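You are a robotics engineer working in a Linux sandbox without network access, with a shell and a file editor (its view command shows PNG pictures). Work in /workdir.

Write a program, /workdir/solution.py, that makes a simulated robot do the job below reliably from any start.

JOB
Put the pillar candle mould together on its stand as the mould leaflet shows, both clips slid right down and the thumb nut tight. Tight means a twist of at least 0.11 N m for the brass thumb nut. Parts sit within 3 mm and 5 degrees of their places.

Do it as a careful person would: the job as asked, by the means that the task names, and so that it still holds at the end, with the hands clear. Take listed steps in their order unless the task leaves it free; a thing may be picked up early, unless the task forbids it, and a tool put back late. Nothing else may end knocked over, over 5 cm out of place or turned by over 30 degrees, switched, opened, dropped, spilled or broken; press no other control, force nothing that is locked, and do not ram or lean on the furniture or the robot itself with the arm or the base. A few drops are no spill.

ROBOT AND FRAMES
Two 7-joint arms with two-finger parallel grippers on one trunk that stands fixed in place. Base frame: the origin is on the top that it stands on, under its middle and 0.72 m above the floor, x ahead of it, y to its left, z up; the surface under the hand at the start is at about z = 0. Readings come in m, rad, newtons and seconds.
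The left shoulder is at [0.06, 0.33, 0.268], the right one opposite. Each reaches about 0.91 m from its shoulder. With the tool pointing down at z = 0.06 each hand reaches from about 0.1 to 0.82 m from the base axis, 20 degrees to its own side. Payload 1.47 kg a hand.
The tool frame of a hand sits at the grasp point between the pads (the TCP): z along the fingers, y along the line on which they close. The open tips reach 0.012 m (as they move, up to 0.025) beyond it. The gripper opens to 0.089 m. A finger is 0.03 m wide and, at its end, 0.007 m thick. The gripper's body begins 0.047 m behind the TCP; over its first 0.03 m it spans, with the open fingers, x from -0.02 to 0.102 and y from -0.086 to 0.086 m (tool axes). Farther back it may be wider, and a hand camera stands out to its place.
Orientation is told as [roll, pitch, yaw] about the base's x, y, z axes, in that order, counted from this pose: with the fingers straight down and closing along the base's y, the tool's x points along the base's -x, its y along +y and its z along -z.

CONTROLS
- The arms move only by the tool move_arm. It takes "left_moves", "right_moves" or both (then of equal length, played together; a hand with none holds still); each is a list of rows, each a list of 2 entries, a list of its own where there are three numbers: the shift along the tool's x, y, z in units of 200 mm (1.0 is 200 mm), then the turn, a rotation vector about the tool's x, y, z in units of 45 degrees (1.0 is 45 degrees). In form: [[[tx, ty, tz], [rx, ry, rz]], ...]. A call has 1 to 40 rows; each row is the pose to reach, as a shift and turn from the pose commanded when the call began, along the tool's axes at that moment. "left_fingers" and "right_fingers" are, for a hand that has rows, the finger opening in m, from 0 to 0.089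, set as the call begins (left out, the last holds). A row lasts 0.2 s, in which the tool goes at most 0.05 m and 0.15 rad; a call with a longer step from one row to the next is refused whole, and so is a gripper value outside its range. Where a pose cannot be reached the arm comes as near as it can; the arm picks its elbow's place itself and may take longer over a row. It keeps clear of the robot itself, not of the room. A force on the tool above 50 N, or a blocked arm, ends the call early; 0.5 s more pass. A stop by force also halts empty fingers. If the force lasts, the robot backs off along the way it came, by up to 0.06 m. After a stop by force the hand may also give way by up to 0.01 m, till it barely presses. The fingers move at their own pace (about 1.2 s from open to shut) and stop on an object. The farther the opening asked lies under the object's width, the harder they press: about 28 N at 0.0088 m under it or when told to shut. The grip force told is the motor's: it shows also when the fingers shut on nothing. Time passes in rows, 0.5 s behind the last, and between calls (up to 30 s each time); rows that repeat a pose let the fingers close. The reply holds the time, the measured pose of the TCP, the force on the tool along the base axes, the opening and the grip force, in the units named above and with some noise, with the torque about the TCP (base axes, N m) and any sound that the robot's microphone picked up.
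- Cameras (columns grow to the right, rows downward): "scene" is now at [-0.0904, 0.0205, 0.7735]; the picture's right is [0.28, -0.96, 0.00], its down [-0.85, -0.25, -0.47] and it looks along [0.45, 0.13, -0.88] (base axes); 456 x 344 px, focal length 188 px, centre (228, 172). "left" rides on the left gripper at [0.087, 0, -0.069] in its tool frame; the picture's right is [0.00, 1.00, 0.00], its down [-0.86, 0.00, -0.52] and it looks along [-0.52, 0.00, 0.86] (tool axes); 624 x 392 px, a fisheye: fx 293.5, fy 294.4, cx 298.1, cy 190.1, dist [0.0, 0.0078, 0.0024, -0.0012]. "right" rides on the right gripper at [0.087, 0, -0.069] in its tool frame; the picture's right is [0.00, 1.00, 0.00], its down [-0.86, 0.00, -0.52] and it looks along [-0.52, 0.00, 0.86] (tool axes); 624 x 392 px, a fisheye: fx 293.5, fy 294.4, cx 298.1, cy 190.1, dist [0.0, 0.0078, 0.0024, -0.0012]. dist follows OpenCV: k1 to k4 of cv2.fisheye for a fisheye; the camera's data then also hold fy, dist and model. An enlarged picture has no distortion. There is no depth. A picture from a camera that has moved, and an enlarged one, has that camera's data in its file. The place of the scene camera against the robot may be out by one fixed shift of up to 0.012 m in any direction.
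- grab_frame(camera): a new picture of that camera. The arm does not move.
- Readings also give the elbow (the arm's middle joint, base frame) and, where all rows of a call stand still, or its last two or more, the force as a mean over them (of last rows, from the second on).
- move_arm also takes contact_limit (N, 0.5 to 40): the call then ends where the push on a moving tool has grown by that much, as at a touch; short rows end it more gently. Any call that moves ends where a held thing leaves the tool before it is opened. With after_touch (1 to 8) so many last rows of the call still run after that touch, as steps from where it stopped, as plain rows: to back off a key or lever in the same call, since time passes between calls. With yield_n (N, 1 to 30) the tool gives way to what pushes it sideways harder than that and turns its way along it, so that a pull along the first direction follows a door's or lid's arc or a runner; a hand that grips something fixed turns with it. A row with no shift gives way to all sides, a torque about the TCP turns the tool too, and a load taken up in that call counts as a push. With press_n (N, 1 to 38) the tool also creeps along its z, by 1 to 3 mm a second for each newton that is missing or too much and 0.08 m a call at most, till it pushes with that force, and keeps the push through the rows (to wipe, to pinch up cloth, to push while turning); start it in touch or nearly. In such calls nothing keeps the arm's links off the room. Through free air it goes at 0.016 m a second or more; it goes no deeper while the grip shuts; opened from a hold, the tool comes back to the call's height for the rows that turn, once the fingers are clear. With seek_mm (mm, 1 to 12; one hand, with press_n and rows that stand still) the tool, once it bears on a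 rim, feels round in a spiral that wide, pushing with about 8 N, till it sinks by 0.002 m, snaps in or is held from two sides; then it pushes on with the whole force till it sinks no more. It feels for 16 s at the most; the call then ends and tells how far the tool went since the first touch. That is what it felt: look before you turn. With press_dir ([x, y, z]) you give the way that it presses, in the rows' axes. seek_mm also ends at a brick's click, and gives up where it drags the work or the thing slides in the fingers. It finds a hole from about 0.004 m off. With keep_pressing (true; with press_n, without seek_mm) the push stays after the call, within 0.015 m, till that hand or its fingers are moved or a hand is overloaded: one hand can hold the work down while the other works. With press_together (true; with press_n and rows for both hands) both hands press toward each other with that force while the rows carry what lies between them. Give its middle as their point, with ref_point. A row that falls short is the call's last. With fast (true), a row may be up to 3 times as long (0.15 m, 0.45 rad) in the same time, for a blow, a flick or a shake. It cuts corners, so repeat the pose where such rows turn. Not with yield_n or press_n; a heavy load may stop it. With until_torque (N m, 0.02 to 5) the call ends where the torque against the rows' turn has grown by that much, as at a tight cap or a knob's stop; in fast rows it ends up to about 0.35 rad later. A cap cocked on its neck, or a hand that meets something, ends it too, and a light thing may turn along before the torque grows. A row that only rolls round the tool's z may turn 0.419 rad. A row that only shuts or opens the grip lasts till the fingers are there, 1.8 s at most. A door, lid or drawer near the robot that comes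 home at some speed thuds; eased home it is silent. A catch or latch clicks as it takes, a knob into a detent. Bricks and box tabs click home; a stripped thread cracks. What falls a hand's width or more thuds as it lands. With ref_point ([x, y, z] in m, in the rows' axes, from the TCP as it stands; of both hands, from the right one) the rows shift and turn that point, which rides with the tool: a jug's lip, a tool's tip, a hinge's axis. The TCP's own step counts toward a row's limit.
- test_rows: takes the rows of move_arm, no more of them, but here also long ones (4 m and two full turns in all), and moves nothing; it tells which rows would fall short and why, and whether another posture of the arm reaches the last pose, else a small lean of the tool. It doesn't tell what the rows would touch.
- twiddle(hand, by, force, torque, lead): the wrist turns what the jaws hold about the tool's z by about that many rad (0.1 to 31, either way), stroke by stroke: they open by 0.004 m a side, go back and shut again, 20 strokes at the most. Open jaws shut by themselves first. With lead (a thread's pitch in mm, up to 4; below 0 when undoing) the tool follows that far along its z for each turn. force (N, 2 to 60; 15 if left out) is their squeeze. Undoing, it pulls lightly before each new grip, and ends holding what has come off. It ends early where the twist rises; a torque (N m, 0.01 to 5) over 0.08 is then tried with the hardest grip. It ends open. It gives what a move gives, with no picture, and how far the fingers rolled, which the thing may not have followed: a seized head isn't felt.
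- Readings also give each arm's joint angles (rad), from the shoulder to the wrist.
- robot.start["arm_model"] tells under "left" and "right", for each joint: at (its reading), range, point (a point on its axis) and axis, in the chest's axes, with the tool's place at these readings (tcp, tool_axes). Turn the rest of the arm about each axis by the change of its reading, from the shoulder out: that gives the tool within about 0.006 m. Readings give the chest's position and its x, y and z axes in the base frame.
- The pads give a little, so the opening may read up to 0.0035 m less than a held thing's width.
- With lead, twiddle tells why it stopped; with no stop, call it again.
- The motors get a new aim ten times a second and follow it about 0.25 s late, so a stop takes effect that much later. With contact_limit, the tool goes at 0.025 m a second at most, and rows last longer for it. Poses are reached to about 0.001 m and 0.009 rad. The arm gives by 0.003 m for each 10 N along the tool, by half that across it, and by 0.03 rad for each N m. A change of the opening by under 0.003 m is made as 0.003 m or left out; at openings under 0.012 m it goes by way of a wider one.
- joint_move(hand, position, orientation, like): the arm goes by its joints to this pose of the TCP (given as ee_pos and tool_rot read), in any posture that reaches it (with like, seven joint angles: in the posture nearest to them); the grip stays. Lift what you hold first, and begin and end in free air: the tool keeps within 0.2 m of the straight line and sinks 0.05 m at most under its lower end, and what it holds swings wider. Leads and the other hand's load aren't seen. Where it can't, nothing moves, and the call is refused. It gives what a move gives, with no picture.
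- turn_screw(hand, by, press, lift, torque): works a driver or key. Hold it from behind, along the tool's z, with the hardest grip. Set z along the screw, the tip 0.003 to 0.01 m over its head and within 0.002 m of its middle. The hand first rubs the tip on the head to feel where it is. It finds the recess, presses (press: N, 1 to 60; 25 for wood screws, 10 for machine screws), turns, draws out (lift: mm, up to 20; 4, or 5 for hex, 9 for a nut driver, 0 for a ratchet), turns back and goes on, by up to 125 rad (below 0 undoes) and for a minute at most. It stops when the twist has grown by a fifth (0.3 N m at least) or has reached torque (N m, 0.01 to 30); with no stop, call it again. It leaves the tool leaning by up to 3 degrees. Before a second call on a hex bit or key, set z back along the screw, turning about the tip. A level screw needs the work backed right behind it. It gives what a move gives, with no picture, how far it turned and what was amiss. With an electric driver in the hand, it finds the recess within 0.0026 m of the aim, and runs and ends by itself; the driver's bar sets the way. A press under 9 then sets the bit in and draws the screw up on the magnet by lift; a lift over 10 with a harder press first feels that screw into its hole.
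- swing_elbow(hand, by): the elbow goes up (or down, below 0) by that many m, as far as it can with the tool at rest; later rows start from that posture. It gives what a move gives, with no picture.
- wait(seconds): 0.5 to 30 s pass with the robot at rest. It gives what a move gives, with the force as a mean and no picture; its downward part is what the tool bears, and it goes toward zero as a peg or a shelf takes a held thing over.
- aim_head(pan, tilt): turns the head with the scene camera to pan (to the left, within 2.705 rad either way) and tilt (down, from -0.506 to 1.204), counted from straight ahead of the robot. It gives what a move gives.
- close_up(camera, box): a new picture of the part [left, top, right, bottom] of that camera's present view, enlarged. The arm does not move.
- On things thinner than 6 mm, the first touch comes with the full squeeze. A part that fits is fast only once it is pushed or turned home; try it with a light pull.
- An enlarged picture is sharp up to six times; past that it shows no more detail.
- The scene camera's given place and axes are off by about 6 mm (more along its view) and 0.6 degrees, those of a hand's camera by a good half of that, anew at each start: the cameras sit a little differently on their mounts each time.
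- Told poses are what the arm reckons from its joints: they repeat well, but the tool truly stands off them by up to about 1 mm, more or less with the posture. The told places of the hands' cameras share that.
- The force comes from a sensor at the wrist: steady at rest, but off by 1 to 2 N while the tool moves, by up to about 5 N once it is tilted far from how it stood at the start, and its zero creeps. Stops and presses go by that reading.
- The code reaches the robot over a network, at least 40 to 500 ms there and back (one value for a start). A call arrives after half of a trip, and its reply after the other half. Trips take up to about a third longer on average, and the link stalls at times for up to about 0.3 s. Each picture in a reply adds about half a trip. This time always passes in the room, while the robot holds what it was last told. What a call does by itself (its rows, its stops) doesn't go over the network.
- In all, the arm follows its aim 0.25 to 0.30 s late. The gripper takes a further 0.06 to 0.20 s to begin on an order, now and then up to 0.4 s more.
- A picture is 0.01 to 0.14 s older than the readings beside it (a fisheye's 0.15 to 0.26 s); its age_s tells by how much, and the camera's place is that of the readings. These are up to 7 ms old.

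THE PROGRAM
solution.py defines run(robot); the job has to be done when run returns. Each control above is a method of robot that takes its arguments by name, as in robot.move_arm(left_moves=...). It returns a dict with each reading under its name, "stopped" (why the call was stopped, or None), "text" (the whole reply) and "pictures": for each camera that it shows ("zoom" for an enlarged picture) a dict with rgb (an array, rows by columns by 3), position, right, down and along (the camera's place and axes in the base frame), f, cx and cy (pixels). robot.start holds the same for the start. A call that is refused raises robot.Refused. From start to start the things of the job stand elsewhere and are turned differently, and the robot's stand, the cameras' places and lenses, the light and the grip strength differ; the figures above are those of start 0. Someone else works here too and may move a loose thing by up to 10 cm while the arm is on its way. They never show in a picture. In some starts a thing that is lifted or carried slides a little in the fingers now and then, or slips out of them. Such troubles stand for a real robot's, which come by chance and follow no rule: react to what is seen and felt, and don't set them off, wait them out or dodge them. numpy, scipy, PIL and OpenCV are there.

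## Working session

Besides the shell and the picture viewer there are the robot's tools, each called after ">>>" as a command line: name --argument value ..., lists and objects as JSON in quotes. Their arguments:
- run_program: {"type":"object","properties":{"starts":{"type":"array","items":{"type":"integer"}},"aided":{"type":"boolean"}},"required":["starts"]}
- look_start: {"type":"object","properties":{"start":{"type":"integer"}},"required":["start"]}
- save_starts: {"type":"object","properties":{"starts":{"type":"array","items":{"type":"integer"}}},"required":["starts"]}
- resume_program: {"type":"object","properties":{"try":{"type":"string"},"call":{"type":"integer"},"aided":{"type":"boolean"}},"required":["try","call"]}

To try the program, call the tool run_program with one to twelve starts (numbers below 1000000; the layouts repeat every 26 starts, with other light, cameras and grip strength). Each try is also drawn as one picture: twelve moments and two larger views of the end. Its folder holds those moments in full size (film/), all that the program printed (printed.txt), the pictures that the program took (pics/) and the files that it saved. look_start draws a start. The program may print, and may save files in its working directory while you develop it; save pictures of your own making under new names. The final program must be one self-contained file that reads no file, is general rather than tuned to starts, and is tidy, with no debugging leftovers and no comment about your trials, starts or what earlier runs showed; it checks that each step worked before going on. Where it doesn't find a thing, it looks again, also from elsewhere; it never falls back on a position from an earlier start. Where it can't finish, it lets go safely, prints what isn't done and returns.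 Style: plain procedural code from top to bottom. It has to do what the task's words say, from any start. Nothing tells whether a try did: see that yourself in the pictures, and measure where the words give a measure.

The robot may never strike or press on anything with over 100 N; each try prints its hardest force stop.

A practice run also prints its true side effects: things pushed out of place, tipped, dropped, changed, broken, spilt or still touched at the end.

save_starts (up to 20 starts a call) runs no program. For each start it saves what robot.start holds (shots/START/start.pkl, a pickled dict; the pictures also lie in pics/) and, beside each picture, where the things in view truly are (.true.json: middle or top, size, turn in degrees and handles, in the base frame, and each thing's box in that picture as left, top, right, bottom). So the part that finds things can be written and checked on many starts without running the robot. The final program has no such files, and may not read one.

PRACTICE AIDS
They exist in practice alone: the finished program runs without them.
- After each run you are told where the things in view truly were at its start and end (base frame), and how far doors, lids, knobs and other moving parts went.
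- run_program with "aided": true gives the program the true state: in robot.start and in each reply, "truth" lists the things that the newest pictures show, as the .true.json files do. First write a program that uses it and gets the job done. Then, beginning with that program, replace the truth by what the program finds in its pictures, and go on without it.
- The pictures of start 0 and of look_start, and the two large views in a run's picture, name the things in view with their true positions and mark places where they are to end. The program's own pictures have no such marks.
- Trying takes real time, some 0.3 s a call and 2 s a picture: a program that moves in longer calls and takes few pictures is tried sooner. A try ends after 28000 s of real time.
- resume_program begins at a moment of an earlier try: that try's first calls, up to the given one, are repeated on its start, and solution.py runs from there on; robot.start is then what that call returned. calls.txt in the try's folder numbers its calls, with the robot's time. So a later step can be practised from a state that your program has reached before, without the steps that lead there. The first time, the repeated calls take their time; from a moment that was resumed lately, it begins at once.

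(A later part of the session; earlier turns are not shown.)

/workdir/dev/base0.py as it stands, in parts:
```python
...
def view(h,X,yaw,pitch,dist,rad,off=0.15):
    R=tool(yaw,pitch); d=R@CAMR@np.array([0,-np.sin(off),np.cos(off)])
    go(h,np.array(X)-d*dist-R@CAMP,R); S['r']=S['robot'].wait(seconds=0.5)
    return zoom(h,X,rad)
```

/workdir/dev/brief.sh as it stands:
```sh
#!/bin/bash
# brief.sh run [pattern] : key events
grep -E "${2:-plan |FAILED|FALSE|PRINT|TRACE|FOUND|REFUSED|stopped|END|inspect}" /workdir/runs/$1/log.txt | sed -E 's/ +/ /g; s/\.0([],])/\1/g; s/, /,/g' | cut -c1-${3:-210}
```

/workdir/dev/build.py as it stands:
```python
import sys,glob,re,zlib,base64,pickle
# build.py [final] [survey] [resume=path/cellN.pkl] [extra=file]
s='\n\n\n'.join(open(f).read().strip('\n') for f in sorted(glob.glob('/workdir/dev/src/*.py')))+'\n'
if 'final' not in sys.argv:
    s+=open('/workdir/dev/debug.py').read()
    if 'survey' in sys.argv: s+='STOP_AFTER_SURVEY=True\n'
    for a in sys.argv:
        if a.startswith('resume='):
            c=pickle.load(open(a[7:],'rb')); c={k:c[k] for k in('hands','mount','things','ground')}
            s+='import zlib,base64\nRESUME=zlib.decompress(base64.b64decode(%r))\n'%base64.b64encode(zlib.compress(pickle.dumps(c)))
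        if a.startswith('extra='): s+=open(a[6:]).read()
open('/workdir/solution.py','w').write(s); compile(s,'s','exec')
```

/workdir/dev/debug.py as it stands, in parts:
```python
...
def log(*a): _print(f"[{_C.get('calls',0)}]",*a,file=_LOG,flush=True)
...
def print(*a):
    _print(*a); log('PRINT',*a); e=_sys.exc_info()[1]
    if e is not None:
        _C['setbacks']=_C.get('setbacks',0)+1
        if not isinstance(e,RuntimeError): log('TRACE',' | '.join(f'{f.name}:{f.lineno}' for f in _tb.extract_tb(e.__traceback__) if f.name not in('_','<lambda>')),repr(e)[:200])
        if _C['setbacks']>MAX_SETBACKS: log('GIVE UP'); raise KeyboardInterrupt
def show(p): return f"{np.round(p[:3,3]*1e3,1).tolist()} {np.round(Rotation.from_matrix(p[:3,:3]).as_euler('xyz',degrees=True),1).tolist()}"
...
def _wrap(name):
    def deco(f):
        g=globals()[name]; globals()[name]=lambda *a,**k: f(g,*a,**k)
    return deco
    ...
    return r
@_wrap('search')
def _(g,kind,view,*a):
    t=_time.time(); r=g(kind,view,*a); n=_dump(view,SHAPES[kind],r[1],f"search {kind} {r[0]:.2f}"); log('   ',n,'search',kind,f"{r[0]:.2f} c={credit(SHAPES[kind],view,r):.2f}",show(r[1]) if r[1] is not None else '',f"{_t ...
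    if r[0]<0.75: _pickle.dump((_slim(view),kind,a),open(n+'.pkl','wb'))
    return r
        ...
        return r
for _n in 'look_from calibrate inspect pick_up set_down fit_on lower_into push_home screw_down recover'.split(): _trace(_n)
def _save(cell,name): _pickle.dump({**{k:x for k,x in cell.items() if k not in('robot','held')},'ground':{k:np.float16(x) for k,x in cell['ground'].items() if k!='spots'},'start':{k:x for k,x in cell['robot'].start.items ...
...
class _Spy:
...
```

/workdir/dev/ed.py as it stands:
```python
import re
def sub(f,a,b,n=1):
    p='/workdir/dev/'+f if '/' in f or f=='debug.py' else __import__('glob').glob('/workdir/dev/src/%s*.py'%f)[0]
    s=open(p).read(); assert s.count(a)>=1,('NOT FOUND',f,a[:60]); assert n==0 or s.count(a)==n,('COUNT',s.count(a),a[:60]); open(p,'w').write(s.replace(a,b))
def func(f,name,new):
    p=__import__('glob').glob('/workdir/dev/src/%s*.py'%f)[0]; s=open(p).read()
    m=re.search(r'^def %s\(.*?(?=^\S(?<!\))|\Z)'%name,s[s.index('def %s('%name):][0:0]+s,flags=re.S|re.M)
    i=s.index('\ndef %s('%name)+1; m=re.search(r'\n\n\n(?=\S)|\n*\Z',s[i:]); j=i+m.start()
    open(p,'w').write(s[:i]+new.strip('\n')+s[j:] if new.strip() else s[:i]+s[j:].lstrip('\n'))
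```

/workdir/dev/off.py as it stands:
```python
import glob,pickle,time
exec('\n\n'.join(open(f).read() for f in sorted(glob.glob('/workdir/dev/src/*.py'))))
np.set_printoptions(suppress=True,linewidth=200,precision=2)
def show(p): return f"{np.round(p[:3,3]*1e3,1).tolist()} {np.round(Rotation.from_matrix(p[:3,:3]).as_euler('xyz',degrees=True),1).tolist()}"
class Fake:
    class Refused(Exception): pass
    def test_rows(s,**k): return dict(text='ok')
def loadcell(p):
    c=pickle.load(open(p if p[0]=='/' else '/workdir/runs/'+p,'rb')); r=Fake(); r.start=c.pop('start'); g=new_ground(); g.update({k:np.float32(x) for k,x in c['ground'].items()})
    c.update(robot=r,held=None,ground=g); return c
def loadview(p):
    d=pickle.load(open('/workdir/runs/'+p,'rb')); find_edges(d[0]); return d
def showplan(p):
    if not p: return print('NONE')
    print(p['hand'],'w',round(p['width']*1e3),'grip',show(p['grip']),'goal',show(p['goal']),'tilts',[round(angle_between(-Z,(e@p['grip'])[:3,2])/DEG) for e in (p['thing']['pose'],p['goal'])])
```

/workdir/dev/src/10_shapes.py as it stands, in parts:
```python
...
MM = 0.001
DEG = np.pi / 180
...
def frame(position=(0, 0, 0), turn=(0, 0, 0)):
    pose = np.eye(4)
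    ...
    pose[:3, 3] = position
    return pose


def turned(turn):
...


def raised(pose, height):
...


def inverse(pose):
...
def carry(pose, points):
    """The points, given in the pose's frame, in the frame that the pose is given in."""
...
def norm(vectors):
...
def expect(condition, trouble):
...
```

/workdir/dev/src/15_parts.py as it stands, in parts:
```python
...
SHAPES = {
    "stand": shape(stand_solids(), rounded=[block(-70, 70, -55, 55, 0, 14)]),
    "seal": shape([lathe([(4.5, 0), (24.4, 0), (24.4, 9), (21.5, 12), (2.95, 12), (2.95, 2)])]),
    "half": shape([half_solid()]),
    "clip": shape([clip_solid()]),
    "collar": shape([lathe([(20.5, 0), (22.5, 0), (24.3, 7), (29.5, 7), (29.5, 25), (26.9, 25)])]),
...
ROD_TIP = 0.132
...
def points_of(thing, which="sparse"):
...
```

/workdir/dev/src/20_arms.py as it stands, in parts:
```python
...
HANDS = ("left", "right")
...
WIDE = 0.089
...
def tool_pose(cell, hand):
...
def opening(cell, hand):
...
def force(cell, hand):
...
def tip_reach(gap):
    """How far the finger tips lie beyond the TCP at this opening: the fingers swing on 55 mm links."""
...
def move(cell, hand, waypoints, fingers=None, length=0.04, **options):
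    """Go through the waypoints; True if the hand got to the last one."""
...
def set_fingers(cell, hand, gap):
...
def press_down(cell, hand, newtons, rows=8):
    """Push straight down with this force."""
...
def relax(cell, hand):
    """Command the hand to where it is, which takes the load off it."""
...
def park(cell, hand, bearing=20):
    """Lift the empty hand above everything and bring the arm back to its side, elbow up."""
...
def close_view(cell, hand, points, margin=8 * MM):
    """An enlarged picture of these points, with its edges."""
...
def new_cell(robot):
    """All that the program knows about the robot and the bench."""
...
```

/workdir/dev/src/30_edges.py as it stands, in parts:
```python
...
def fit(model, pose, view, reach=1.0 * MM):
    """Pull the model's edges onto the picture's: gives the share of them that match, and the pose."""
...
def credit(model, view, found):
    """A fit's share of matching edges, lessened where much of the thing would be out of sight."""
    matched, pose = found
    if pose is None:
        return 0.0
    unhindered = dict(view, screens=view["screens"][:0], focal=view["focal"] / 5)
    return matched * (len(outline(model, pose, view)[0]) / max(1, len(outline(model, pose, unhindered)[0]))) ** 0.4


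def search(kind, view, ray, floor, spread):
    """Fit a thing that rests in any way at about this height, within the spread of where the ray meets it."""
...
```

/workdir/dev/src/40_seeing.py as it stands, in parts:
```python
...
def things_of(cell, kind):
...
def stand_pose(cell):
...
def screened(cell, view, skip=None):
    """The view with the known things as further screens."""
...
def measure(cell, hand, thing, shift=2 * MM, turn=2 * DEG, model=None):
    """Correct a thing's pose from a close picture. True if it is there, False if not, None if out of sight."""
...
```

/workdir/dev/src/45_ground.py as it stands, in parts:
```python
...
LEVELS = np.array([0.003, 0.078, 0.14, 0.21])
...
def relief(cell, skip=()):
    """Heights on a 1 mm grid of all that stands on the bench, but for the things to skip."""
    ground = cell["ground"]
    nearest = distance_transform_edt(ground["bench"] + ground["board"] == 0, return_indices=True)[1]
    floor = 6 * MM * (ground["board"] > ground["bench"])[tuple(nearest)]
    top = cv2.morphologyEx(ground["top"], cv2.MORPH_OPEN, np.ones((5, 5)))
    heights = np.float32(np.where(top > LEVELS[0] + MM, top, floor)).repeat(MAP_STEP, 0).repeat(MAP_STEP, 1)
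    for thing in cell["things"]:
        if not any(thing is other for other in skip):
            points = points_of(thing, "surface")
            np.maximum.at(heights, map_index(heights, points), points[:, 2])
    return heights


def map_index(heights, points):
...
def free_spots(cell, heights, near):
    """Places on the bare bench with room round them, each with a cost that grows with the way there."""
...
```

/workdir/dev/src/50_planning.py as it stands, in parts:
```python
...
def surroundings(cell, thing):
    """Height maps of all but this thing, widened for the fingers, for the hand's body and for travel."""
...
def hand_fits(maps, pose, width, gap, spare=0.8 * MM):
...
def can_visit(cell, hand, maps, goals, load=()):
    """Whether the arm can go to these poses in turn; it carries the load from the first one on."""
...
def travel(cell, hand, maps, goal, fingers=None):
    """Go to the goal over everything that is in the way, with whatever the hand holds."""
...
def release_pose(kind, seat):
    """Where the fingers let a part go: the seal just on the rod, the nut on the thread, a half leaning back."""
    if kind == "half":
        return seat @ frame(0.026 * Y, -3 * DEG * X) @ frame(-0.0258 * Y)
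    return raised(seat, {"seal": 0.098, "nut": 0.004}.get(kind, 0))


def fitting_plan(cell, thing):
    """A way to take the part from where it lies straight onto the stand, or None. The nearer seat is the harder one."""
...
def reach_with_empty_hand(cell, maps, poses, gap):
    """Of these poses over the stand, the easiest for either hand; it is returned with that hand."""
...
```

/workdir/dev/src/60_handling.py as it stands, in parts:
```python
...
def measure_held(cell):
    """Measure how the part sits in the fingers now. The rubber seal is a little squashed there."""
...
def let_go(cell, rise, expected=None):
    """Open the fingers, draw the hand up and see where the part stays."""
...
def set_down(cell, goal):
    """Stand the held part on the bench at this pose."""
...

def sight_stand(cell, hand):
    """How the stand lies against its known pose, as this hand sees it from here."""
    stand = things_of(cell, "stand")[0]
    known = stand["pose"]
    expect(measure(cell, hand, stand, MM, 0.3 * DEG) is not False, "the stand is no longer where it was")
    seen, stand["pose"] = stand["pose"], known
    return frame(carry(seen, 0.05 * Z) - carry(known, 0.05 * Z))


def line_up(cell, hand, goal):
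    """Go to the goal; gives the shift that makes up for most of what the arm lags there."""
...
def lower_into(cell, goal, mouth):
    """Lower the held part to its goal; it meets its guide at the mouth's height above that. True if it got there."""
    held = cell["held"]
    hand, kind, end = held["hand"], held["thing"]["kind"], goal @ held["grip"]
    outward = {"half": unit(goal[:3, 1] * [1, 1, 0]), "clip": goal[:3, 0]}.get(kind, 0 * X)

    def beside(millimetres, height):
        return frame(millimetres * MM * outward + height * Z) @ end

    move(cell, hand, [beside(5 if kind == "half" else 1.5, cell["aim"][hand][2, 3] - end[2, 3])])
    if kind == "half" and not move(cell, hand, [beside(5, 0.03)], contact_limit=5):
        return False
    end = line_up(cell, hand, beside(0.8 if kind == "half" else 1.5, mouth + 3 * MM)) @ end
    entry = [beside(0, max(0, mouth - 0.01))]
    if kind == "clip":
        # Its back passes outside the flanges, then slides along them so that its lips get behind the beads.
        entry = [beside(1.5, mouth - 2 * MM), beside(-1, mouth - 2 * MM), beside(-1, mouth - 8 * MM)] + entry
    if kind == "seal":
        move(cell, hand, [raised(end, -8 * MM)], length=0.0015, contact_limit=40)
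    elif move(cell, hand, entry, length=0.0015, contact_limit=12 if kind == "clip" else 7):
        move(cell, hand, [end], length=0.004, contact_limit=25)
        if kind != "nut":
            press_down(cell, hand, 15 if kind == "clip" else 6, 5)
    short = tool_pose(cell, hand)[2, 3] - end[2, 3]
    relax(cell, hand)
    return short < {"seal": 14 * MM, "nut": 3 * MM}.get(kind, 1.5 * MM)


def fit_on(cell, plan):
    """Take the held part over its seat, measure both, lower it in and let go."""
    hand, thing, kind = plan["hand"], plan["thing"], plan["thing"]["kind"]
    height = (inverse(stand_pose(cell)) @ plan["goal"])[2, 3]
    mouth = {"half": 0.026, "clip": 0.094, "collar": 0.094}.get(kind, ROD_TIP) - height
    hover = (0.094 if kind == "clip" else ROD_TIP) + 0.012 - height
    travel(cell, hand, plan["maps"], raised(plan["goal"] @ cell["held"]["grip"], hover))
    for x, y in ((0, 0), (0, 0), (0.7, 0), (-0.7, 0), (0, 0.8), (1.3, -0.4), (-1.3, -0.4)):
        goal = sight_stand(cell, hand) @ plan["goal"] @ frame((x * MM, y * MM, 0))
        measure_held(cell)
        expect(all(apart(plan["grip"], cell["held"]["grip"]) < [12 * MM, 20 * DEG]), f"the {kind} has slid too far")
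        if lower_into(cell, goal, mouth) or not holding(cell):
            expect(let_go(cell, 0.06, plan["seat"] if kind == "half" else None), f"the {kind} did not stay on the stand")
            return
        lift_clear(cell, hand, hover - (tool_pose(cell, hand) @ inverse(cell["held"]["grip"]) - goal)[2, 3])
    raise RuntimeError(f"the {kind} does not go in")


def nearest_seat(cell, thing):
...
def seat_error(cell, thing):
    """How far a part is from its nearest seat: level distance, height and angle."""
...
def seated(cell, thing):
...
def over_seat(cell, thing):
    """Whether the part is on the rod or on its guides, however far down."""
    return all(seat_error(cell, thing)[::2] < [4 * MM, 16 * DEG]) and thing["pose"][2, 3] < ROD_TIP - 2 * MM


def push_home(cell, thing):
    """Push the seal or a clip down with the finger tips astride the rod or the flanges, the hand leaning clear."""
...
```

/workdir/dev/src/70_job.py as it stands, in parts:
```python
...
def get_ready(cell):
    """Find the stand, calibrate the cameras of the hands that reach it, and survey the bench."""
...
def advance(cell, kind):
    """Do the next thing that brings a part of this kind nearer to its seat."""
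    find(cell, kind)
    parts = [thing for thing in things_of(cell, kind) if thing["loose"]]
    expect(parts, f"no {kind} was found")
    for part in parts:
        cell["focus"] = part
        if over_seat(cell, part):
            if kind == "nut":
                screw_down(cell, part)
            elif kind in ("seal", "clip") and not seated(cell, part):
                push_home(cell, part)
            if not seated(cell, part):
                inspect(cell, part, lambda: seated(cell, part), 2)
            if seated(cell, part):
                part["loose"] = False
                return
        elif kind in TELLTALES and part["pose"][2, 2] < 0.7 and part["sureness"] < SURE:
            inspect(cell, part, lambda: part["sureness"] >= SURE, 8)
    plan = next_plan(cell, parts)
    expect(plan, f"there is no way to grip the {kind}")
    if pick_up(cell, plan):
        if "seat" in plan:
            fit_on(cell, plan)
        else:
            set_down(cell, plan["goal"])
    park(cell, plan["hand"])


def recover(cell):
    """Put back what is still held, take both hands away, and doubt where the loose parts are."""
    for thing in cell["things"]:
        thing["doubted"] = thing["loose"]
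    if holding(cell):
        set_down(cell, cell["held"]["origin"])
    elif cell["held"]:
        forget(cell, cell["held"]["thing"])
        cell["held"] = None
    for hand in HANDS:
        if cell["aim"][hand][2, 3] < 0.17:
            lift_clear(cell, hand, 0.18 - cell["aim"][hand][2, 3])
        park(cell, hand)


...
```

>>> resume_program --try "018_start7" --call 62

```text
start 7: the program ran to its end; ended at 143 s after 26 calls; force stops 0; side effects: mould seal is still touched; picture: runs/019_start7/film.png
truly, at the start (base frame, m): red rubber seal middle [0.275, -0.184, 0.012], turned 173.0 degrees; mould half middle [0.121, 0.004, 0.046], turned 69.0 degrees; blue mould clip middle [0.25, -0.635, 0.041], turned -80.0 degrees; mould half middle [0.262, -0.048, 0.046], turned 0.0 degrees; blue mould clip middle [0.239, -0.571, 0.041], turned -80.0 degrees; yellow pouring collar middle [0.14, -0.093, 0.019], turned -126.0 degrees; centring bar middle [0.124, -0.684, 0.011], turned -58.0 degrees; brass thumb nut middle [0.18, -0.703, 0.012], turned 10.0 degrees; mould clip board middle [0.201, -0.643, 0.012], turned -80.0 degrees; mould shell board middle [0.197, -0.084, 0.003], turned -95.0 degrees; drilled craft stick middle [0.27, 0.148, 0.015], turned -90.0 degrees; drilled craft stick middle [0.27, 0.196, 0.015], turned -90.0 degrees; stick board middle [0.27, 0.22, 0.007], turned -90.0 degrees; sticky-footed wick middle [0.15, 0.151, 0.037], turned 0.0 degrees; drilled craft stick middle [0.27, 0.244, 0.015], turned -90.0 degrees; sticky-footed wick middle [0.15, 0.197, 0.037], turned 0.0 degrees
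truly, at the end (base frame, m): red rubber seal middle [0.186, -0.39, 0.132], turned -12.0 degrees; mould half middle [0.121, 0.004, 0.046], turned 69.0 degrees; blue mould clip middle [0.25, -0.635, 0.041], turned -80.0 degrees; mould half middle [0.262, -0.048, 0.046], turned 0.0 degrees; blue mould clip middle [0.239, -0.571, 0.041], turned -80.0 degrees; yellow pouring collar middle [0.14, -0.093, 0.019], turned -126.0 degrees; centring bar middle [0.124, -0.684, 0.011], turned -58.0 degrees; brass thumb nut middle [0.18, -0.703, 0.012], turned 10.0 degrees; mould stand middle [0.185, -0.39, 0.066], turned -90.0 degrees; mould clip board middle [0.201, -0.643, 0.012], turned -80.0 degrees; mould shell board middle [0.197, -0.084, 0.003], turned -95.0 degrees; drilled craft stick middle [0.27, 0.292, 0.015], turned -90.0 degrees; pouring board middle [0.2, 0.5, 0.009], turned -90.0 degrees; drilled craft stick middle [0.27, 0.244, 0.015], turned -90.0 degrees; sticky-footed wick middle [0.15, 0.289, 0.037], turned 0.0 degrees; stick board middle [0.27, 0.22, 0.007], turned -90.0 degrees
0 [182.0, -388.1, 161.7] [ [ 0.2 -0.1 -0.1] 0.0473 20.1 [184.5, -389.3, 135.8] [0.2, -0.2, 89.9]
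1 [182.3, -387.9, 159.2] [ [-0.2 -0.3 -0.4] 0.0473 20.6 [184.4, -389.3, 133.0] [0.2, -0.2, 89.9]
2 [182.3, -388.3, 156.8] [ [ 0.3 -0.2 -0.2] 0.0473 20.1 [184.5, -389.4, 130.6] [0.2, -0.2, 89.9]
3 [182.7, -388.3, 155.8] [ [-0.3  0.3  3.7] 0.0473 20.3 [185.1, -389.6, 129.5] [0.1, -0.2, 89.8]
4 [182.6, -388.5, 154.4] [ [-0.5  1.2  6.7] 0.0473 21.1 [185.1, -389.9, 128.5] [-0.2, -0.1, 89.9]
5 [182.9, -388.7, 153.8] [ [-2.   1.6 10.1] 0.0473 19.9 [185.1, -390.1, 128.1] [1.5, -0.8, 89.8]
6 [183.5, -389.2, 150.9] [ [-1.6  1.9 10.6] 0.0473 20.6 [184.9, -389.5, 127.4] [7.0, -3.4, 89.6]
7 [183.4, -389.0, 148.4] [ [-0.4 -1.3  8.9] 0.0473 19.7 [184.5, -389.6, 126.4] [7.1, -5.4, 89.4]
8 [183.8, -389.4, 146.7] [ [-1.1 -1.  11.3] 0.0468 19.5 [185.3, -389.8, 126.8] [7.5, -4.6, 89.4]
9 [183.9, -389.4, 144.7] [ [-1.1 -1.  11.1] 0.0468 19.3 [185.3, -390.0, 126.8] [8.0, -4.6, 89.5]
10 [184.2, -389.5, 142.0] [ [-0.4 -0.9 11.1] 0.0468 18.7 [185.5, -389.9, 126.4] [8.4, -4.8, 89.5]
11 [184.4, -389.5, 139.2] [ [-1.  -1.2 10.5] 0.0464 18.0 [185.7, -390.3, 126.8] [9.2, -5.0, 89.5]
```

```bash
cd /workdir/dev; python3 - <<'EOF'
from ed import *
func('60','push_home','''
def push_down(cell, thing):
    """Push the seal or a clip down with the finger tips astride the rod or the flanges.

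    A seal that sits on the rod's tip is first pushed on squarely; for the rest of its way the hand leans clear.
    """
    kind, end, maps = thing["kind"], nearest_seat(cell, thing), surroundings(cell, thing)
    gap, top, yaws, tilts = 0.016, 0.012, range(0, 360, 15), (45, -39)
    if kind == "clip":
        gap, top, yaws, tilts = 0.012, 0.07, (0, 180), (10, -10, 25, -25)
    elif thing["pose"][2, 3] > 0.117:
        end, tilts = raised(end, 0.094), (0,)
    poses = [raised(end, top) @ turned(yaw * DEG * Z) @ turned(np.pi * X) @ turned(tilt * DEG * Y)
             @ frame((np.sign(tilt) * 0.016, 0, -tip_reach(gap))) for yaw, tilt in product(yaws, tilts)]
    hand, goal = reach_with_empty_hand(cell, maps, poses, gap)
    way = thing["pose"][2, 3] - end[2, 3] + 8 * MM
    above = raised(goal, max(way, ROD_TIP + 7 * MM - end[2, 3] if kind == "seal" else 0.06))
    travel(cell, hand, surroundings(cell, None), above, gap)
    goal = line_up(cell, hand, raised(goal, way)) @ goal
    move(cell, hand, [raised(goal, MM)], length=0.003, contact_limit=40)
    for _ in range(3):
        if any(tilts) and tool_pose(cell, hand)[2, 3] > goal[2, 3]:
            press_down(cell, hand, np.clip(force(cell, hand)[2] + 12, 20, 38), 10)
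    thing["pose"] = raised(end, max(0, tool_pose(cell, hand)[2, 3] - goal[2, 3]))
    move(cell, hand, [raised(above, 0.02)], length=0.01)
    set_fingers(cell, hand, WIDE)
    expect(measure(cell, hand, thing, 3 * MM, 3 * DEG), f"the {kind} is not where it was pushed")
    park(cell, hand)
''')
sub('70','''            elif kind in ("seal", "clip") and not seated(cell, part):
                push_home(cell, part)
''','''            elif kind in ("seal", "clip") and seat_error(cell, part)[1] > 1.5 * MM:
                push_down(cell, part)
                if seat_error(cell, part)[1] > 5 * MM:
                    return
''')
sub('debug.py','push_home','push_down')
EOF
cat > x_seal.py <<'EOF'

def run(robot):
    robot.start['pictures']={h:robot.grab_frame(camera=h)['pictures'][h] for h in HANDS}
    cell=new_cell(_Spy(robot)); get_ready(cell); h='right'
    for t in cell['things']: t['doubted']=False
    seal=things_of(cell,'seal')[0]; cell['focus']=seal
    if opening(cell,h)<0.05:
        seal['pose']=raised(stand_pose(cell),0.135)
        cell['held']=dict(hand=h,thing=seal,width=0.0488,grip=inverse(seal['pose'])@tool_pose(cell,h))
        measure_held(cell)
        move(cell,h,[raised(cell['aim'][h],-6*MM)],length=0.0015,contact_limit=5)
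        press_down(cell,h,6.5,8); measure_held(cell); relax(cell,h); measure_held(cell); let_go(cell,0.06)
    else:
        seal['pose']=raised(stand_pose(cell),0.125); measure(cell,h,seal,4*MM,8*DEG)
    push_down(cell,seal); push_down(cell,seal)
EOF
cd ..; python3 dev/build.py resume=runs/018_start7/cell117.pkl extra=dev/x_seal.py
```

```text
(no output)
```

>>> resume_program --try "018_start7" --call 62

```text
start 7: the program ran to its end; ended at 168 s after 28 calls; force stops 0; side effects: none; picture: runs/020_start7/film.png
truly, at the start (base frame, m): red rubber seal middle [0.275, -0.184, 0.012], turned 173.0 degrees; mould half middle [0.121, 0.004, 0.046], turned 69.0 degrees; blue mould clip middle [0.25, -0.635, 0.041], turned -80.0 degrees; mould half middle [0.262, -0.048, 0.046], turned 0.0 degrees; blue mould clip middle [0.239, -0.571, 0.041], turned -80.0 degrees; yellow pouring collar middle [0.14, -0.093, 0.019], turned -126.0 degrees; centring bar middle [0.124, -0.684, 0.011], turned -58.0 degrees; brass thumb nut middle [0.18, -0.703, 0.012], turned 10.0 degrees; mould clip board middle [0.201, -0.643, 0.012], turned -80.0 degrees; mould shell board middle [0.197, -0.084, 0.003], turned -95.0 degrees; drilled craft stick middle [0.27, 0.148, 0.015], turned -90.0 degrees; drilled craft stick middle [0.27, 0.196, 0.015], turned -90.0 degrees; stick board middle [0.27, 0.22, 0.007], turned -90.0 degrees; sticky-footed wick middle [0.15, 0.151, 0.037], turned 0.0 degrees; drilled craft stick middle [0.27, 0.244, 0.015], turned -90.0 degrees; sticky-footed wick middle [0.15, 0.197, 0.037], turned 0.0 degrees
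truly, at the end (base frame, m): red rubber seal middle [0.186, -0.39, 0.124], turned -1.0 degrees; mould half middle [0.121, 0.004, 0.046], turned 69.0 degrees; blue mould clip middle [0.25, -0.635, 0.041], turned -80.0 degrees; mould half middle [0.262, -0.048, 0.046], turned 0.0 degrees; blue mould clip middle [0.239, -0.571, 0.041], turned -80.0 degrees; yellow pouring collar middle [0.14, -0.093, 0.019], turned -126.0 degrees; centring bar middle [0.124, -0.684, 0.011], turned -58.0 degrees; brass thumb nut middle [0.18, -0.703, 0.012], turned 10.0 degrees; drilled craft stick middle [0.27, 0.292, 0.015], turned -90.0 degrees; mould stand middle [0.185, -0.39, 0.066], turned -90.0 degrees; pouring board middle [0.2, 0.5, 0.009], turned -90.0 degrees; drilled craft stick middle [0.27, 0.244, 0.015], turned -90.0 degrees; sticky-footed wick middle [0.15, 0.289, 0.037], turned 0.0 degrees; stick board middle [0.27, 0.22, 0.007], turned -90.0 degrees; drilled craft stick middle [0.27, 0.196, 0.015], turned -90.0 degrees; sticky-footed wick middle [0.15, 0.243, 0.037], turned 0.0 degrees
```

>>> resume_program --try "018_start7" --call 68

```text
start 7: the program ran to its end; ended at 168 s after 19 calls; force stops 0; side effects: none; picture: runs/021_start7/film.png
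truly, at the start (base frame, m): red rubber seal middle [0.275, -0.184, 0.012], turned 173.0 degrees; mould half middle [0.121, 0.004, 0.046], turned 69.0 degrees; blue mould clip middle [0.25, -0.635, 0.041], turned -80.0 degrees; mould half middle [0.262, -0.048, 0.046], turned 0.0 degrees; blue mould clip middle [0.239, -0.571, 0.041], turned -80.0 degrees; yellow pouring collar middle [0.14, -0.093, 0.019], turned -126.0 degrees; centring bar middle [0.124, -0.684, 0.011], turned -58.0 degrees; brass thumb nut middle [0.18, -0.703, 0.012], turned 10.0 degrees; mould clip board middle [0.201, -0.643, 0.012], turned -80.0 degrees; mould shell board middle [0.197, -0.084, 0.003], turned -95.0 degrees; drilled craft stick middle [0.27, 0.148, 0.015], turned -90.0 degrees; drilled craft stick middle [0.27, 0.196, 0.015], turned -90.0 degrees; stick board middle [0.27, 0.22, 0.007], turned -90.0 degrees; sticky-footed wick middle [0.15, 0.151, 0.037], turned 0.0 degrees; drilled craft stick middle [0.27, 0.244, 0.015], turned -90.0 degrees; sticky-footed wick middle [0.15, 0.197, 0.037], turned 0.0 degrees
truly, at the end (base frame, m): red rubber seal middle [0.186, -0.39, 0.124], turned -13.0 degrees; mould half middle [0.121, 0.004, 0.046], turned 69.0 degrees; blue mould clip middle [0.25, -0.635, 0.041], turned -80.0 degrees; mould half middle [0.262, -0.048, 0.046], turned 0.0 degrees; blue mould clip middle [0.239, -0.571, 0.041], turned -80.0 degrees; yellow pouring collar middle [0.14, -0.093, 0.019], turned -126.0 degrees; centring bar middle [0.124, -0.684, 0.011], turned -58.0 degrees; brass thumb nut middle [0.18, -0.703, 0.012], turned 10.0 degrees; drilled craft stick middle [0.27, 0.292, 0.015], turned -90.0 degrees; mould stand middle [0.185, -0.39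, 0.066], turned -90.0 degrees; pouring board middle [0.2, 0.5, 0.009], turned -90.0 degrees; drilled craft stick middle [0.27, 0.244, 0.015], turned -90.0 degrees; sticky-footed wick middle [0.15, 0.289, 0.037], turned 0.0 degrees; stick board middle [0.27, 0.22, 0.007], turned -90.0 degrees; drilled craft stick middle [0.27, 0.196, 0.015], turned -90.0 degrees; sticky-footed wick middle [0.15, 0.243, 0.037], turned 0.0 degrees
```

```bash
cd /workdir && dev/brief.sh 020_start7 . 130; echo; dev/brief.sh 021_start7 . 130
```

```text
[1] m001 seal held 0.95 d=0.7mm 0.3deg [184.5,-389.4,135.5] [0.2,-0.2,89.9] 
[3] move right [182.8,-388.5,154.8] err [0.8,-0.4,-0.9] F [0.3,0.7,4.5] open 0.0473 {'press_n': 6.5} elbow 0.46
[4] m002 seal held 0.96 d=0.5mm 0.1deg [185.1,-389.6,128.4] [-0.1,-0.2,89.9] 
[5] move right [182.7,-388.5,154.8] err [-0.1,0,0] F [2.7,-0.2,2.4] open 0.0473 {} elbow 0.46
[6] m003 seal held 0.96 d=0.3mm 0.1deg [185.3,-389.8,128.4] [-0.3,-0.2,89.9] 
[10] m004 seal 0.93 d=0.5mm 0.2deg [185.6,-390,128.8] [-0.4,-0,89.9] 
[10] push_down
[14] move right [185.4,-390.3,155.3] err [0.5,-0.5,9.2] F [-8.2,2.5,20.5] open 0.0161 {'contact_limit': 40} elbow 0.34
[15] move right [183.9,-388.8,192.8] err [-1,0.9,-3.2] F [0,0,-0.4] open 0.0156 {} elbow 0.35
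[17] m005 seal 0.97 d=0.9mm 0.3deg [185.6,-390.2,118.3] [-0.3,0.1,89.9] 
[18] push_down
[22] move right [184.9,-390.3,155.3] err [-0.3,-0.2,9.2] F [-7.1,4.5,19.2] open 0.0163 {'contact_limit': 40} elbow 0.34
[23] move right [183.9,-388.6,192.6] err [-1,1.1,-3.4] F [-0.3,-0.1,0.1] open 0.0161 {} elbow 0.35
[25] m006 seal 0.97 d=0.8mm 0.2deg [185.5,-390.2,118.2] [-0.2,-0,89.9] 

[1] m001 seal 0.91 d=0.8mm 9.3deg [184.5,-389.8,125.8] [8,-4.9,89.6] 
[1] push_down
[5] move right [185.1,-390.2,155.5] err [0.4,-0.7,9.4] F [-3.9,3.3,18.3] open 0.0168 {'contact_limit': 40} elbow 0.34
[6] move right [183.9,-388.7,192.6] err [-1,1,-3.4] F [0,-0.2,0.2] open 0.0163 {} elbow 0.36
[8] m002 seal 0.97 d=0.7mm 0.2deg [185.3,-390.1,118.1] [-0,0.1,89.9] 
[9] push_down
[13] move right [184.8,-389.6,155.2] err [-0.1,0,9.1] F [-8.8,4.7,21.6] open 0.0161 {'contact_limit': 40} elbow 0.34
[14] move right [183.8,-388.8,192.6] err [-1.1,0.9,-3.4] F [0,-0.3,-0.1] open 0.0161 {} elbow 0.36
[16] m003 seal 0.97 d=0.8mm 0.3deg [185.5,-390.2,118] [-0.1,-0.2,89.9] 
```

```bash
cd /workdir/dev; python3 - <<'EOF'
from ed import *
sub('60','thing["pose"][2, 3] > 0.117','thing["pose"][2, 3] > 0.119')
sub('60','''        if any(tilts) and tool_pose(cell, hand)[2, 3] > goal[2, 3]:
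            press_down(cell, hand, np.clip(force(cell, hand)[2] + 12, 20, 38), 10)''','''        if tool_pose(cell, hand)[2, 3] > goal[2, 3] + (0 if any(tilts) else 6 * MM):
            press_down(cell, hand, np.clip(force(cell, hand)[2] + 10, 20, 38), 10 if any(tilts) else 4)''')
sub('60','''    if kind == "seal":
        move(cell, hand, [raised(end, -8 * MM)], length=0.0015, contact_limit=40)
''','''    if kind == "seal":
        # It grips the rod harder than the fingers may grip it, so it only gets a light push here.
        move(cell, hand, [end], length=0.0015, contact_limit=5)
        press_down(cell, hand, np.clip(cell["reading"][hand + "_grip_force"] / 3, 5, 10))
''')
sub('60','{"seal": 14 * MM, "nut": 3 * MM}','{"seal": 2 * MM, "nut": 3 * MM}')
sub('50','{"seal": 0.098, "nut": 0.004}','{"seal": 0.1145, "nut": 0.004}')
sub('30','focal=view["focal"] / 5)','focal=view["focal"] / 100, centre=np.array([50, 50]))')
sub('60','thing["pose"][2, 3] < ROD_TIP - 2 * MM','thing["pose"][2, 3] < ROD_TIP')
EOF
cd ..; dev/brief.sh 018_start2 "search|FAILED" 120 | head -16;  echo; dev/brief.sh 018_start1 "search half|FAILED|plan half|refused" 170 | head -14
```

```text
[8] m001 search stand 0.93 c=11.36 [237,-42.5,0.2] [0.1,0.1,90.3] 0.9s
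[37] m002 search clip 0.85 c=7.52 [309.8,-172.9,9] [1.4,-3,-86.4] 1.0s
[38] m003 search clip 0.84 c=7.43 [312.5,-236.6,6.2] [0.5,-1.4,-86.5] 1.6s
[39] m004 search nut 0.88 c=5.93 [197.1,-365.4,2.6] [0.7,0.1,-7.7] 1.2s
[40] m005 search bar 0.94 c=1.64 [218.2,-276.6,7.1] [0.4,-0.4,127.2] 0.8s
[41] m006 search half 0.59 c=5.12 [195.5,195,35.8] [-93,8.9,125.9] 3.8s
[42] m007 search half 0.95 c=6.28 [187.7,209.4,4.5] [94.7,2.8,-54.4] 2.2s
[53] m008 search seal 0.98 c=8.19 [226.6,317.1,5.6] [-0,-0.2,-2.2] 0.7s
[54] m009 search collar 0.96 c=8.46 [335.2,244.4,6.4] [0,-0.3,2.7] 0.8s
[65] m011 half 0.16 d=11.8mm 6.9deg [131.1,147.7,31.6] [-87,-8.9,-54.1] sure 2 FAILED
[96] m021 half 0.53 d=13.4mm 6.1deg [126.6,156,13.6] [-84.8,-6.2,-55.3] sure -0 FAILED
[129] m030 half 0.46 d=12.5mm 0.3deg [126.6,156,13.6] [-84.8,-6.2,-55.3] sure -0 FAILED
[162] m039 half 0.46 d=13.1mm 6.1deg [126.6,156,13.6] [-84.8,-6.2,-55.3] sure -0 FAILED
[195] m048 half 0.33 d=12.6mm 1.8deg [126.6,156,13.6] [-84.8,-6.2,-55.3] sure -0 FAILED
[228] m057 half 0.48 d=13.1mm 6.1deg [126.6,156,13.6] [-84.8,-6.2,-55.3] sure -0 FAILED

[40] m007 search half 0.49 c=0.40 [249.4,-176,-3.4] [-0.4,-5.4,-89.7] 5.6s
[52] m009 search half 0.47 c=5.08 [-13.2,-3.2,17.3] [-27.7,14.2,-54.6] 1.5s
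[53] m010 search half 0.35 c=2.51 [-6.2,339.9,0.8] [22.2,-29.2,94.3] 1.9s
[57] m011 search half 0.90 c=0.93 [230.5,371.4,7.6] [-0.3,0.2,-88.3] 1.3s
[94] fitting_plan half [-13.2,-3.2,17.3] [-27.7,14.2,-54.6] 3.1s right w 80 grip [0,12,85.6] [180,15,90] goal [184.6,10.4,15.5] [-3,0,-89.8] tilts [45,18]
[96] m020 half 0.34 d=16.9mm 27.2deg [-13.2,-3.2,17.3] [-27.7,14.2,-54.6] sure -2 FAILED
[106] m025 half 0.37 d=2.4mm 5.9deg [-13.2,-3.2,17.3] [-27.7,14.2,-54.6] sure -2 FAILED
[110] m026 search half 0.44 c=3.65 [257.5,-183.4,16.2] [-71.7,-1.8,-4.9] 3.2s
[119] m028 search half 0.61 c=4.48 [13.7,322.7,51.6] [-13.8,28.8,-73] 2.3s
[125] fitting_plan half [230.6,371,7.3] [-0.3,0.1,-88.2] 6.1s left w 80 grip [0,6.5,68.5] [180,15,90] goal [184.6,10.4,15.5] [-3,0,-89.8] tilts [15,18]
[149] fitting_plan half [13.7,322.7,51.6] [-13.8,28.8,-73] 0.2s NONE
[150] refused left 19 left hand would fall short: row 9,10,11 (row 9: the arm would meet the robot's body; short by 0.014 m and 0.07 rad; another posture of the arm reach
[151] refused left 17 left hand would fall short: row 9,10,11 (row 9: the arm would meet the robot's body; short by 0.014 m and 0.07 rad; another posture of the arm reach
[152] refused left 20 left hand would fall short: row 9,10,11 (row 9: the arm would meet the robot's body; short by 0.011 m and 0.052 rad; another posture of the arm reac
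```

```bash
cd /workdir; dev/brief.sh 018_start14 "search half|FAILED|plan half" 130 | head -7;  echo; dev/brief.sh 018_start15 "search half|FAILED|plan half|PRINT|stopped" 150 | head -12; echo; dev/brief.sh 018_start21 "FAILED|plan bar|PRINT|left the" 170 | head -6; echo; dev/brief.sh 018_start22 "FAILED|PRINT|left the| stand 0" 130; dev/brief.sh 018_start22 . 150 | tail -n 9
```

```text
[38] m006 search half 0.38 c=2.83 [5.8,-305.7,3.4] [-2.4,-2.2,-115.9] 2.1s
[42] m007 search half 0.47 c=0.46 [297.9,-184.6,-5.7] [-102.8,5.4,170.9] 4.0s
[52] m010 search half 0.86 c=8.14 [268.4,231.9,7.9] [0.1,-0.3,62.8] 0.8s
[97] fitting_plan half [5.8,-305.7,3.4] [-2.4,-2.2,-115.9] 9.2s NONE
[98] fitting_plan half [268.4,231.9,7.9] [0.1,-0.3,62.8] 7.4s left w 80 grip [0,2.9,79.4] [180,0,-90] goal [234.5,-39.8,15.3] [-3,
[122] fitting_plan half [5.8,-305.7,3.4] [-2.4,-2.2,-115.9] 0.2s NONE
[139] shifting_plan half [5.8,-305.7,3.4] [-2.4,-2.2,-115.9] 22.3s NONE

[40] m006 search half 0.44 c=3.21 [-2.7,-321.3,5.3] [-14.1,-16.9,-104.9] 6.2s
[44] m007 search half 0.42 c=3.69 [342.4,-194.4,35.5] [-87,12.2,95.2] 6.3s
[72] m013 stand 0.59 d=0.7mm 0.1deg [235.4,-40.5,0.1] [0,0,90.1] FAILED
[72] PRINT Setback: the stand is no longer where it was.
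[77] move left [298.2,159.2,31.8] err [0.1,0.2,3] F [-0.7,0,-0.1] open 0.0469 {'contact_limit': 3} elbow 0.57 stopped in row 6 (left hand): the force 
[101] m020 half 0.30 d=9.0mm 10.1deg [342.4,-194.4,35.5] [-87,12.2,95.2] sure 5 FAILED
[107] m023 search half 0.38 c=3.09 [306,-238.4,21.8] [-74.4,20.1,7.6] 2.3s
[122] move left [238.1,-46.7,174.5] err [-0.4,-0.2,0.4] F [-0.5,-0.1,-0.3] open 0.0385 {} elbow 0.56 stopped in row 16 (left hand): the held thing lef
[122] PRINT Setback: a part slipped out of the fingers on the way.
[141] m031 half 0.30 d=48.9mm 6.1deg [306,-238.4,21.8] [-74.4,20.1,7.6] sure 0 FAILED
[142] m032 search half 0.53 c=2.69 [12.8,-327,22.6] [-7.1,-27,-117.1] 1.9s
[165] move right [452.7,175.8,25.1] err [0.5,0.5,3.7] F [0.2,-0.2,-0.5] open 0.046 {'contact_limit': 3} elbow 0.45 stopped in row 7 (right hand): the 

[76] move left [241.3,-29.5,177.2] err [6.5,9.9,6.6] F [0.1,0.3,-0.1] open 0.0389 {} elbow 0.56 heard: thud stopped in row 19 (left hand): the held thing left the tool; t
[76] PRINT Setback: a part slipped out of the fingers on the way.
[286] fitting_plan bar [325.9,-179.7,4.6] [24.2,2.1,92.5] 1.3s NONE
[286] shifting_plan bar [325.9,-179.7,4.6] [24.2,2.1,92.5] 0.4s NONE
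[286] PRINT Setback: there is no way to grip the bar.
[302] fitting_plan bar [325.8,-179.4,4.6] [24,1.7,92.7] 0.1s NONE

[8] m001 search stand 0.88 c=11.17 [189.3,10.9,2.8] [0.1,0.2,90.2] 1.9s
[202] m046 stand 0.56 d=0.4mm 0.3deg [185.5,9.6,-0.1] [0,0,89.8] FAILED
[202] PRINT Setback: the stand is no longer where it was.
[246] m057 stand 0.58 d=0.2mm 0.3deg [185.5,9.6,-0.1] [0,0,89.8] FAILED
[246] PRINT Setback: the stand is no longer where it was.
[291] m068 stand 0.57 d=0.3mm 0.3deg [185.5,9.6,-0.1] [0,0,89.8] FAILED
[291] PRINT Setback: the stand is no longer where it was.
[337] m079 stand 0.57 d=0.4mm 0.2deg [185.5,9.6,-0.1] [0,0,89.8] FAILED
[337] PRINT Setback: the stand is no longer where it was.
[346] m081 clip 0.40 d=48.6mm 37.7deg [259.2,-198.3,23.9] [-0,0.5,-93.9] FAILED
[346] PRINT Setback: the clip did not stay where it was put.
[354] m082 clip 0.29 d=21.5mm 8.3deg [259.2,-198.3,23.9] [-0,0.5,-93.9] FAILED
[444] m103 bar 0.28 d=12.6mm 0.7deg [262.1,-244.6,5.7] [-0.3,0,2.3] sure 374 FAILED
[444] PRINT Setback: the bar is not between the fingers.
[436] ADVANCE bar t=861.7 real=889
[437] fitting_plan bar [261.9,-244.7,6.4] [-0.3,0.1,2.3] 2.2s right w 76 grip [0,0,19.2] [-180,0,90] goal [185.5,9.6,111.9] [0,0,-90.2] tilts [0,0]
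[437] pick_up
[439] m101 nut 0.88 d=1.0mm 0.2deg [164.9,-257.8,6.6] [-0,-0,-5.3] 
[440] m102 bar 0.98 d=0.7mm 0.2deg [262.1,-244.6,5.7] [-0.3,0,2.3] sure 374 
[444] m103 bar 0.28 d=12.6mm 0.7deg [262.1,-244.6,5.7] [-0.3,0,2.3] sure 374 FAILED
[444] PRINT Setback: the bar is not between the fingers.
[444] GIVE UP
[444] END real=901
```

```bash
cd /workdir; grep -E "m0.. (search )?bar" runs/018_start21/log.txt | cut -c1-90 | head -8; ls runs/018_start21/cell28*; cd dev; cat >> off.py <<'EOF'
def crop(c,t,r=90,out='/tmp/r.png',h=None):
    h=relief(c) if h is None else h; i,j=map_index(h,points_of(t,'middle')); im=cv2.applyColorMap(np.uint8(np.sqrt(np.clip(h[i-r:i+r,j-r:j+r],0,.28)/.28)*255),cv2.COLORMAP_TURBO)[::-1,::-1]
    cv2.imwrite(out,cv2.resize(im,(624,624),interpolation=cv2.INTER_NEAREST))
EOF
python3 - <<'EOF'
exec(open('off.py').read())
c=loadcell('018_start21/cell286.pkl'); crop(c,things_of(c,'bar')[0])
EOF
cd ..; python3 dev/tile.py /tmp/a.png 3 0.6 0 /tmp/r.png $(grep -E "m0.. (search )?bar" runs/018_start21/log.txt | awk '{print "runs/018_start21/"$2".jpg"}' | head -2)
```

```text
[41]     m006 search bar 0.92 c=6.77 [325.3, -178.9, 5.8] [24.1, 1.3, 92.7] 0.7s
[98]     m024 bar  0.91 d=1.3mm 0.5deg [325.5, -179.1, 4.6] [23.9, 1.8, 92.6] sure 80 
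[103]     m026 bar  0.97 d=0.2mm 0.3deg [325.6, -178.9, 4.7] [24.2, 1.8, 92.5] sure 120 
[213]     m051 bar  0.90 d=1.4mm 0.3deg [326.1, -180.2, 4.4] [24.0, 2.0, 92.4] sure 157 
[238]     m058 bar  0.97 d=0.6mm 0.2deg [325.9, -179.7, 4.6] [24.2, 2.1, 92.5] sure 198 
[301]     m071 bar  0.91 d=0.3mm 0.5deg [325.8, -179.4, 4.6] [24.0, 1.7, 92.7] sure 238 
[317]     m073 bar  0.90 d=0.2mm 0.1deg [325.6, -179.5, 4.5] [23.9, 1.8, 92.6] sure 280 
[333]     m075 bar  0.90 d=0.3mm 0.1deg [325.8, -179.2, 4.4] [23.9, 1.9, 92.6] sure 320 
runs/018_start21/cell286.pkl
```

View /tmp/a.png

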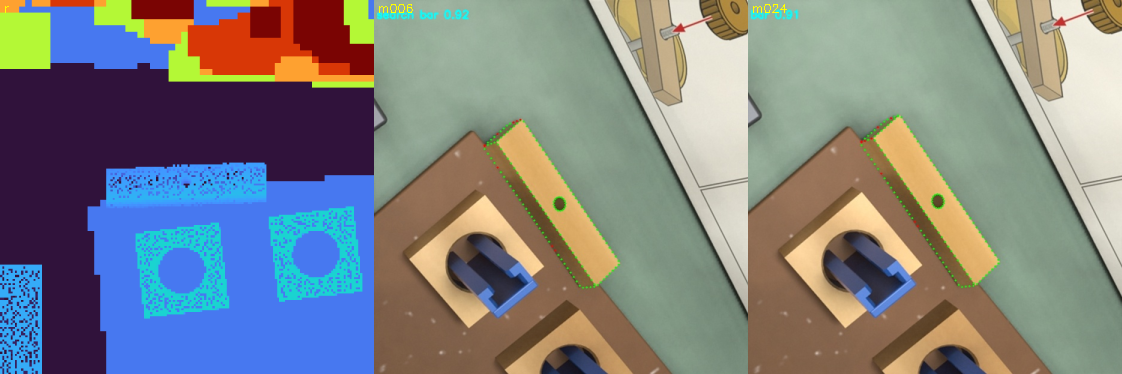

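```bash
cd /workdir/dev; python3 - <<'EOF'
from ed import *
sub('45','''    top = cv2.morphologyEx(ground["top"], cv2.MORPH_OPEN, np.ones((5, 5)))
''','''    top = cv2.morphologyEx(ground["top"], cv2.MORPH_OPEN, np.ones((5, 5)))
    # Nothing is seen through the air over the leaflet, which leans away from its front edge.
    ahead = ground["spots"][..., 0]
    depth = ahead - np.maximum.accumulate(np.where(top < LEVELS[0] + MM, ahead, -1), axis=0)
    top = np.minimum(top, np.maximum(LEVELS[1], 0.01 + 1.5 * cv2.dilate(depth, np.ones((1, 27)))))
''')
func('60','sight_stand','''
def sight_stand(cell, hand):
    """How the stand lies against its known pose, as this hand sees it from here."""
    stand = things_of(cell, "stand")[0]
    known = stand["pose"]
    view = screened(cell, close_view(cell, hand, points_of(stand, "points")), stand)
    matched, seen = fit(SHAPES["stand"], known, view, 1.5 * MM)
    shift = carry(seen, 0.05 * Z) - carry(known, 0.05 * Z)
    return frame(shift * (matched > 0.45 and norm(shift) < 2 * MM))
''')
sub('60','''        goal = sight_stand(cell, hand) @ plan["goal"] @ frame((x * MM, y * MM, 0))
        measure_held(cell)
''','''        measure_held(cell)
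        goal = sight_stand(cell, hand) @ plan["goal"] @ frame((x * MM, y * MM, 0))
''')
sub('60','''def sight_stand''','''def put_aside(cell):
    """Set the held part down on a free spot, lying as it did; or else where it was taken from."""
    held = cell["held"]
    hand, origin = held["hand"], dict(held["thing"], pose=held["origin"])
    foot = np.r_[points_of(origin, "middle")[:2], points_of(origin, "corners")[:, 2].min()]
    goals = [frame(spot, yaw * DEG * Z) @ frame(-foot) @ origin["pose"]
             for _, spot in free_spots(cell, held["maps"]["exact"], foot) for yaw in (0, 60, -60)]
    goals = (goal for goal in goals if hand_fits(held["maps"], raised(goal @ held["grip"], 6 * MM), held["width"], WIDE)
             and can_visit(cell, hand, held["maps"], [goal @ held["grip"]]))
    set_down(cell, next(goals, origin["pose"]))


def sight_stand''')
sub('70','set_down(cell, cell["held"]["origin"])','put_aside(cell)')
sub('debug.py','if r[0]<0.75: _pickle','_pickle')
sub('debug.py',"@_wrap('search')","""@_wrap('sight_stand')
def _(g,cell,hand):
    r=g(cell,hand); log('    sight',np.round(r[:3,3]*1e3,1).tolist()); return r
@_wrap('search')""")
exec(open('off.py').read())
c=loadcell('018_start21/cell286.pkl'); showplan(fitting_plan(c,things_of(c,'bar')[0]))
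for run in ('018_start2','018_start1','018_start14','018_start15','018_start17'):
    for f in sorted(glob.glob('/workdir/runs/%s/m*.pkl'%run))[:4]:
        d=loadview(f[14:])
        if len(d)==3:
            r=search(d[1],d[0],*d[2]); print(f[18:],d[1],'%.2f %.2f'%(r[0],credit(SHAPES[d[1]],d[0],r)),show(r[1]),'spread %.0f'%(d[2][2]*1e3))
EOF
cd ..; python3 dev/tile.py /tmp/a.png 4 0.45 0 runs/018_start2/m006.jpg runs/018_start2/m007.jpg runs/018_start1/m007.jpg runs/018_start14/m007.jpg
```

```text
right w 76 grip [0.0, 4.5, 22.9] [180.0, -30.0, -90.0] goal [234.6, -39.8, 112.1] [0.0, 0.0, 90.0] tilts [6, 30]
start2/m006.pkl half 0.59 0.59 [195.5, 195.0, 35.8] [-93.0, 8.9, 125.9] spread 12
start1/m007.pkl half 0.49 0.40 [249.4, -176.0, -3.4] [-0.4, -5.4, -89.7] spread 39
start1/m009.pkl half 0.47 0.47 [-13.2, -3.2, 17.3] [-27.7, 14.2, -54.6] spread 18
start1/m010.pkl half 0.35 0.28 [-6.2, 339.9, 0.8] [22.2, -29.2, 94.3] spread 37
start14/m006.pkl half 0.38 0.29 [5.8, -305.7, 3.4] [-2.4, -2.2, -115.9] spread 36
start14/m007.pkl half 0.47 0.46 [297.9, -184.6, -5.7] [-102.8, 5.4, 170.9] spread 36
start14/m038.pkl clip 0.66 0.66 [418.7, -338.3, -27.8] [-10.8, -6.9, -17.4] spread 6
start15/m006.pkl half 0.44 0.32 [-2.7, -321.3, 5.3] [-14.1, -16.9, -104.9] spread 37
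start15/m007.pkl half 0.42 0.42 [342.4, -194.4, 35.5] [-87.0, 12.2, 95.2] spread 36
start17/m001.pkl stand 0.23 0.23 [220.8, 125.3, 14.2] [3.3, -6.2, 105.6] spread 28
```

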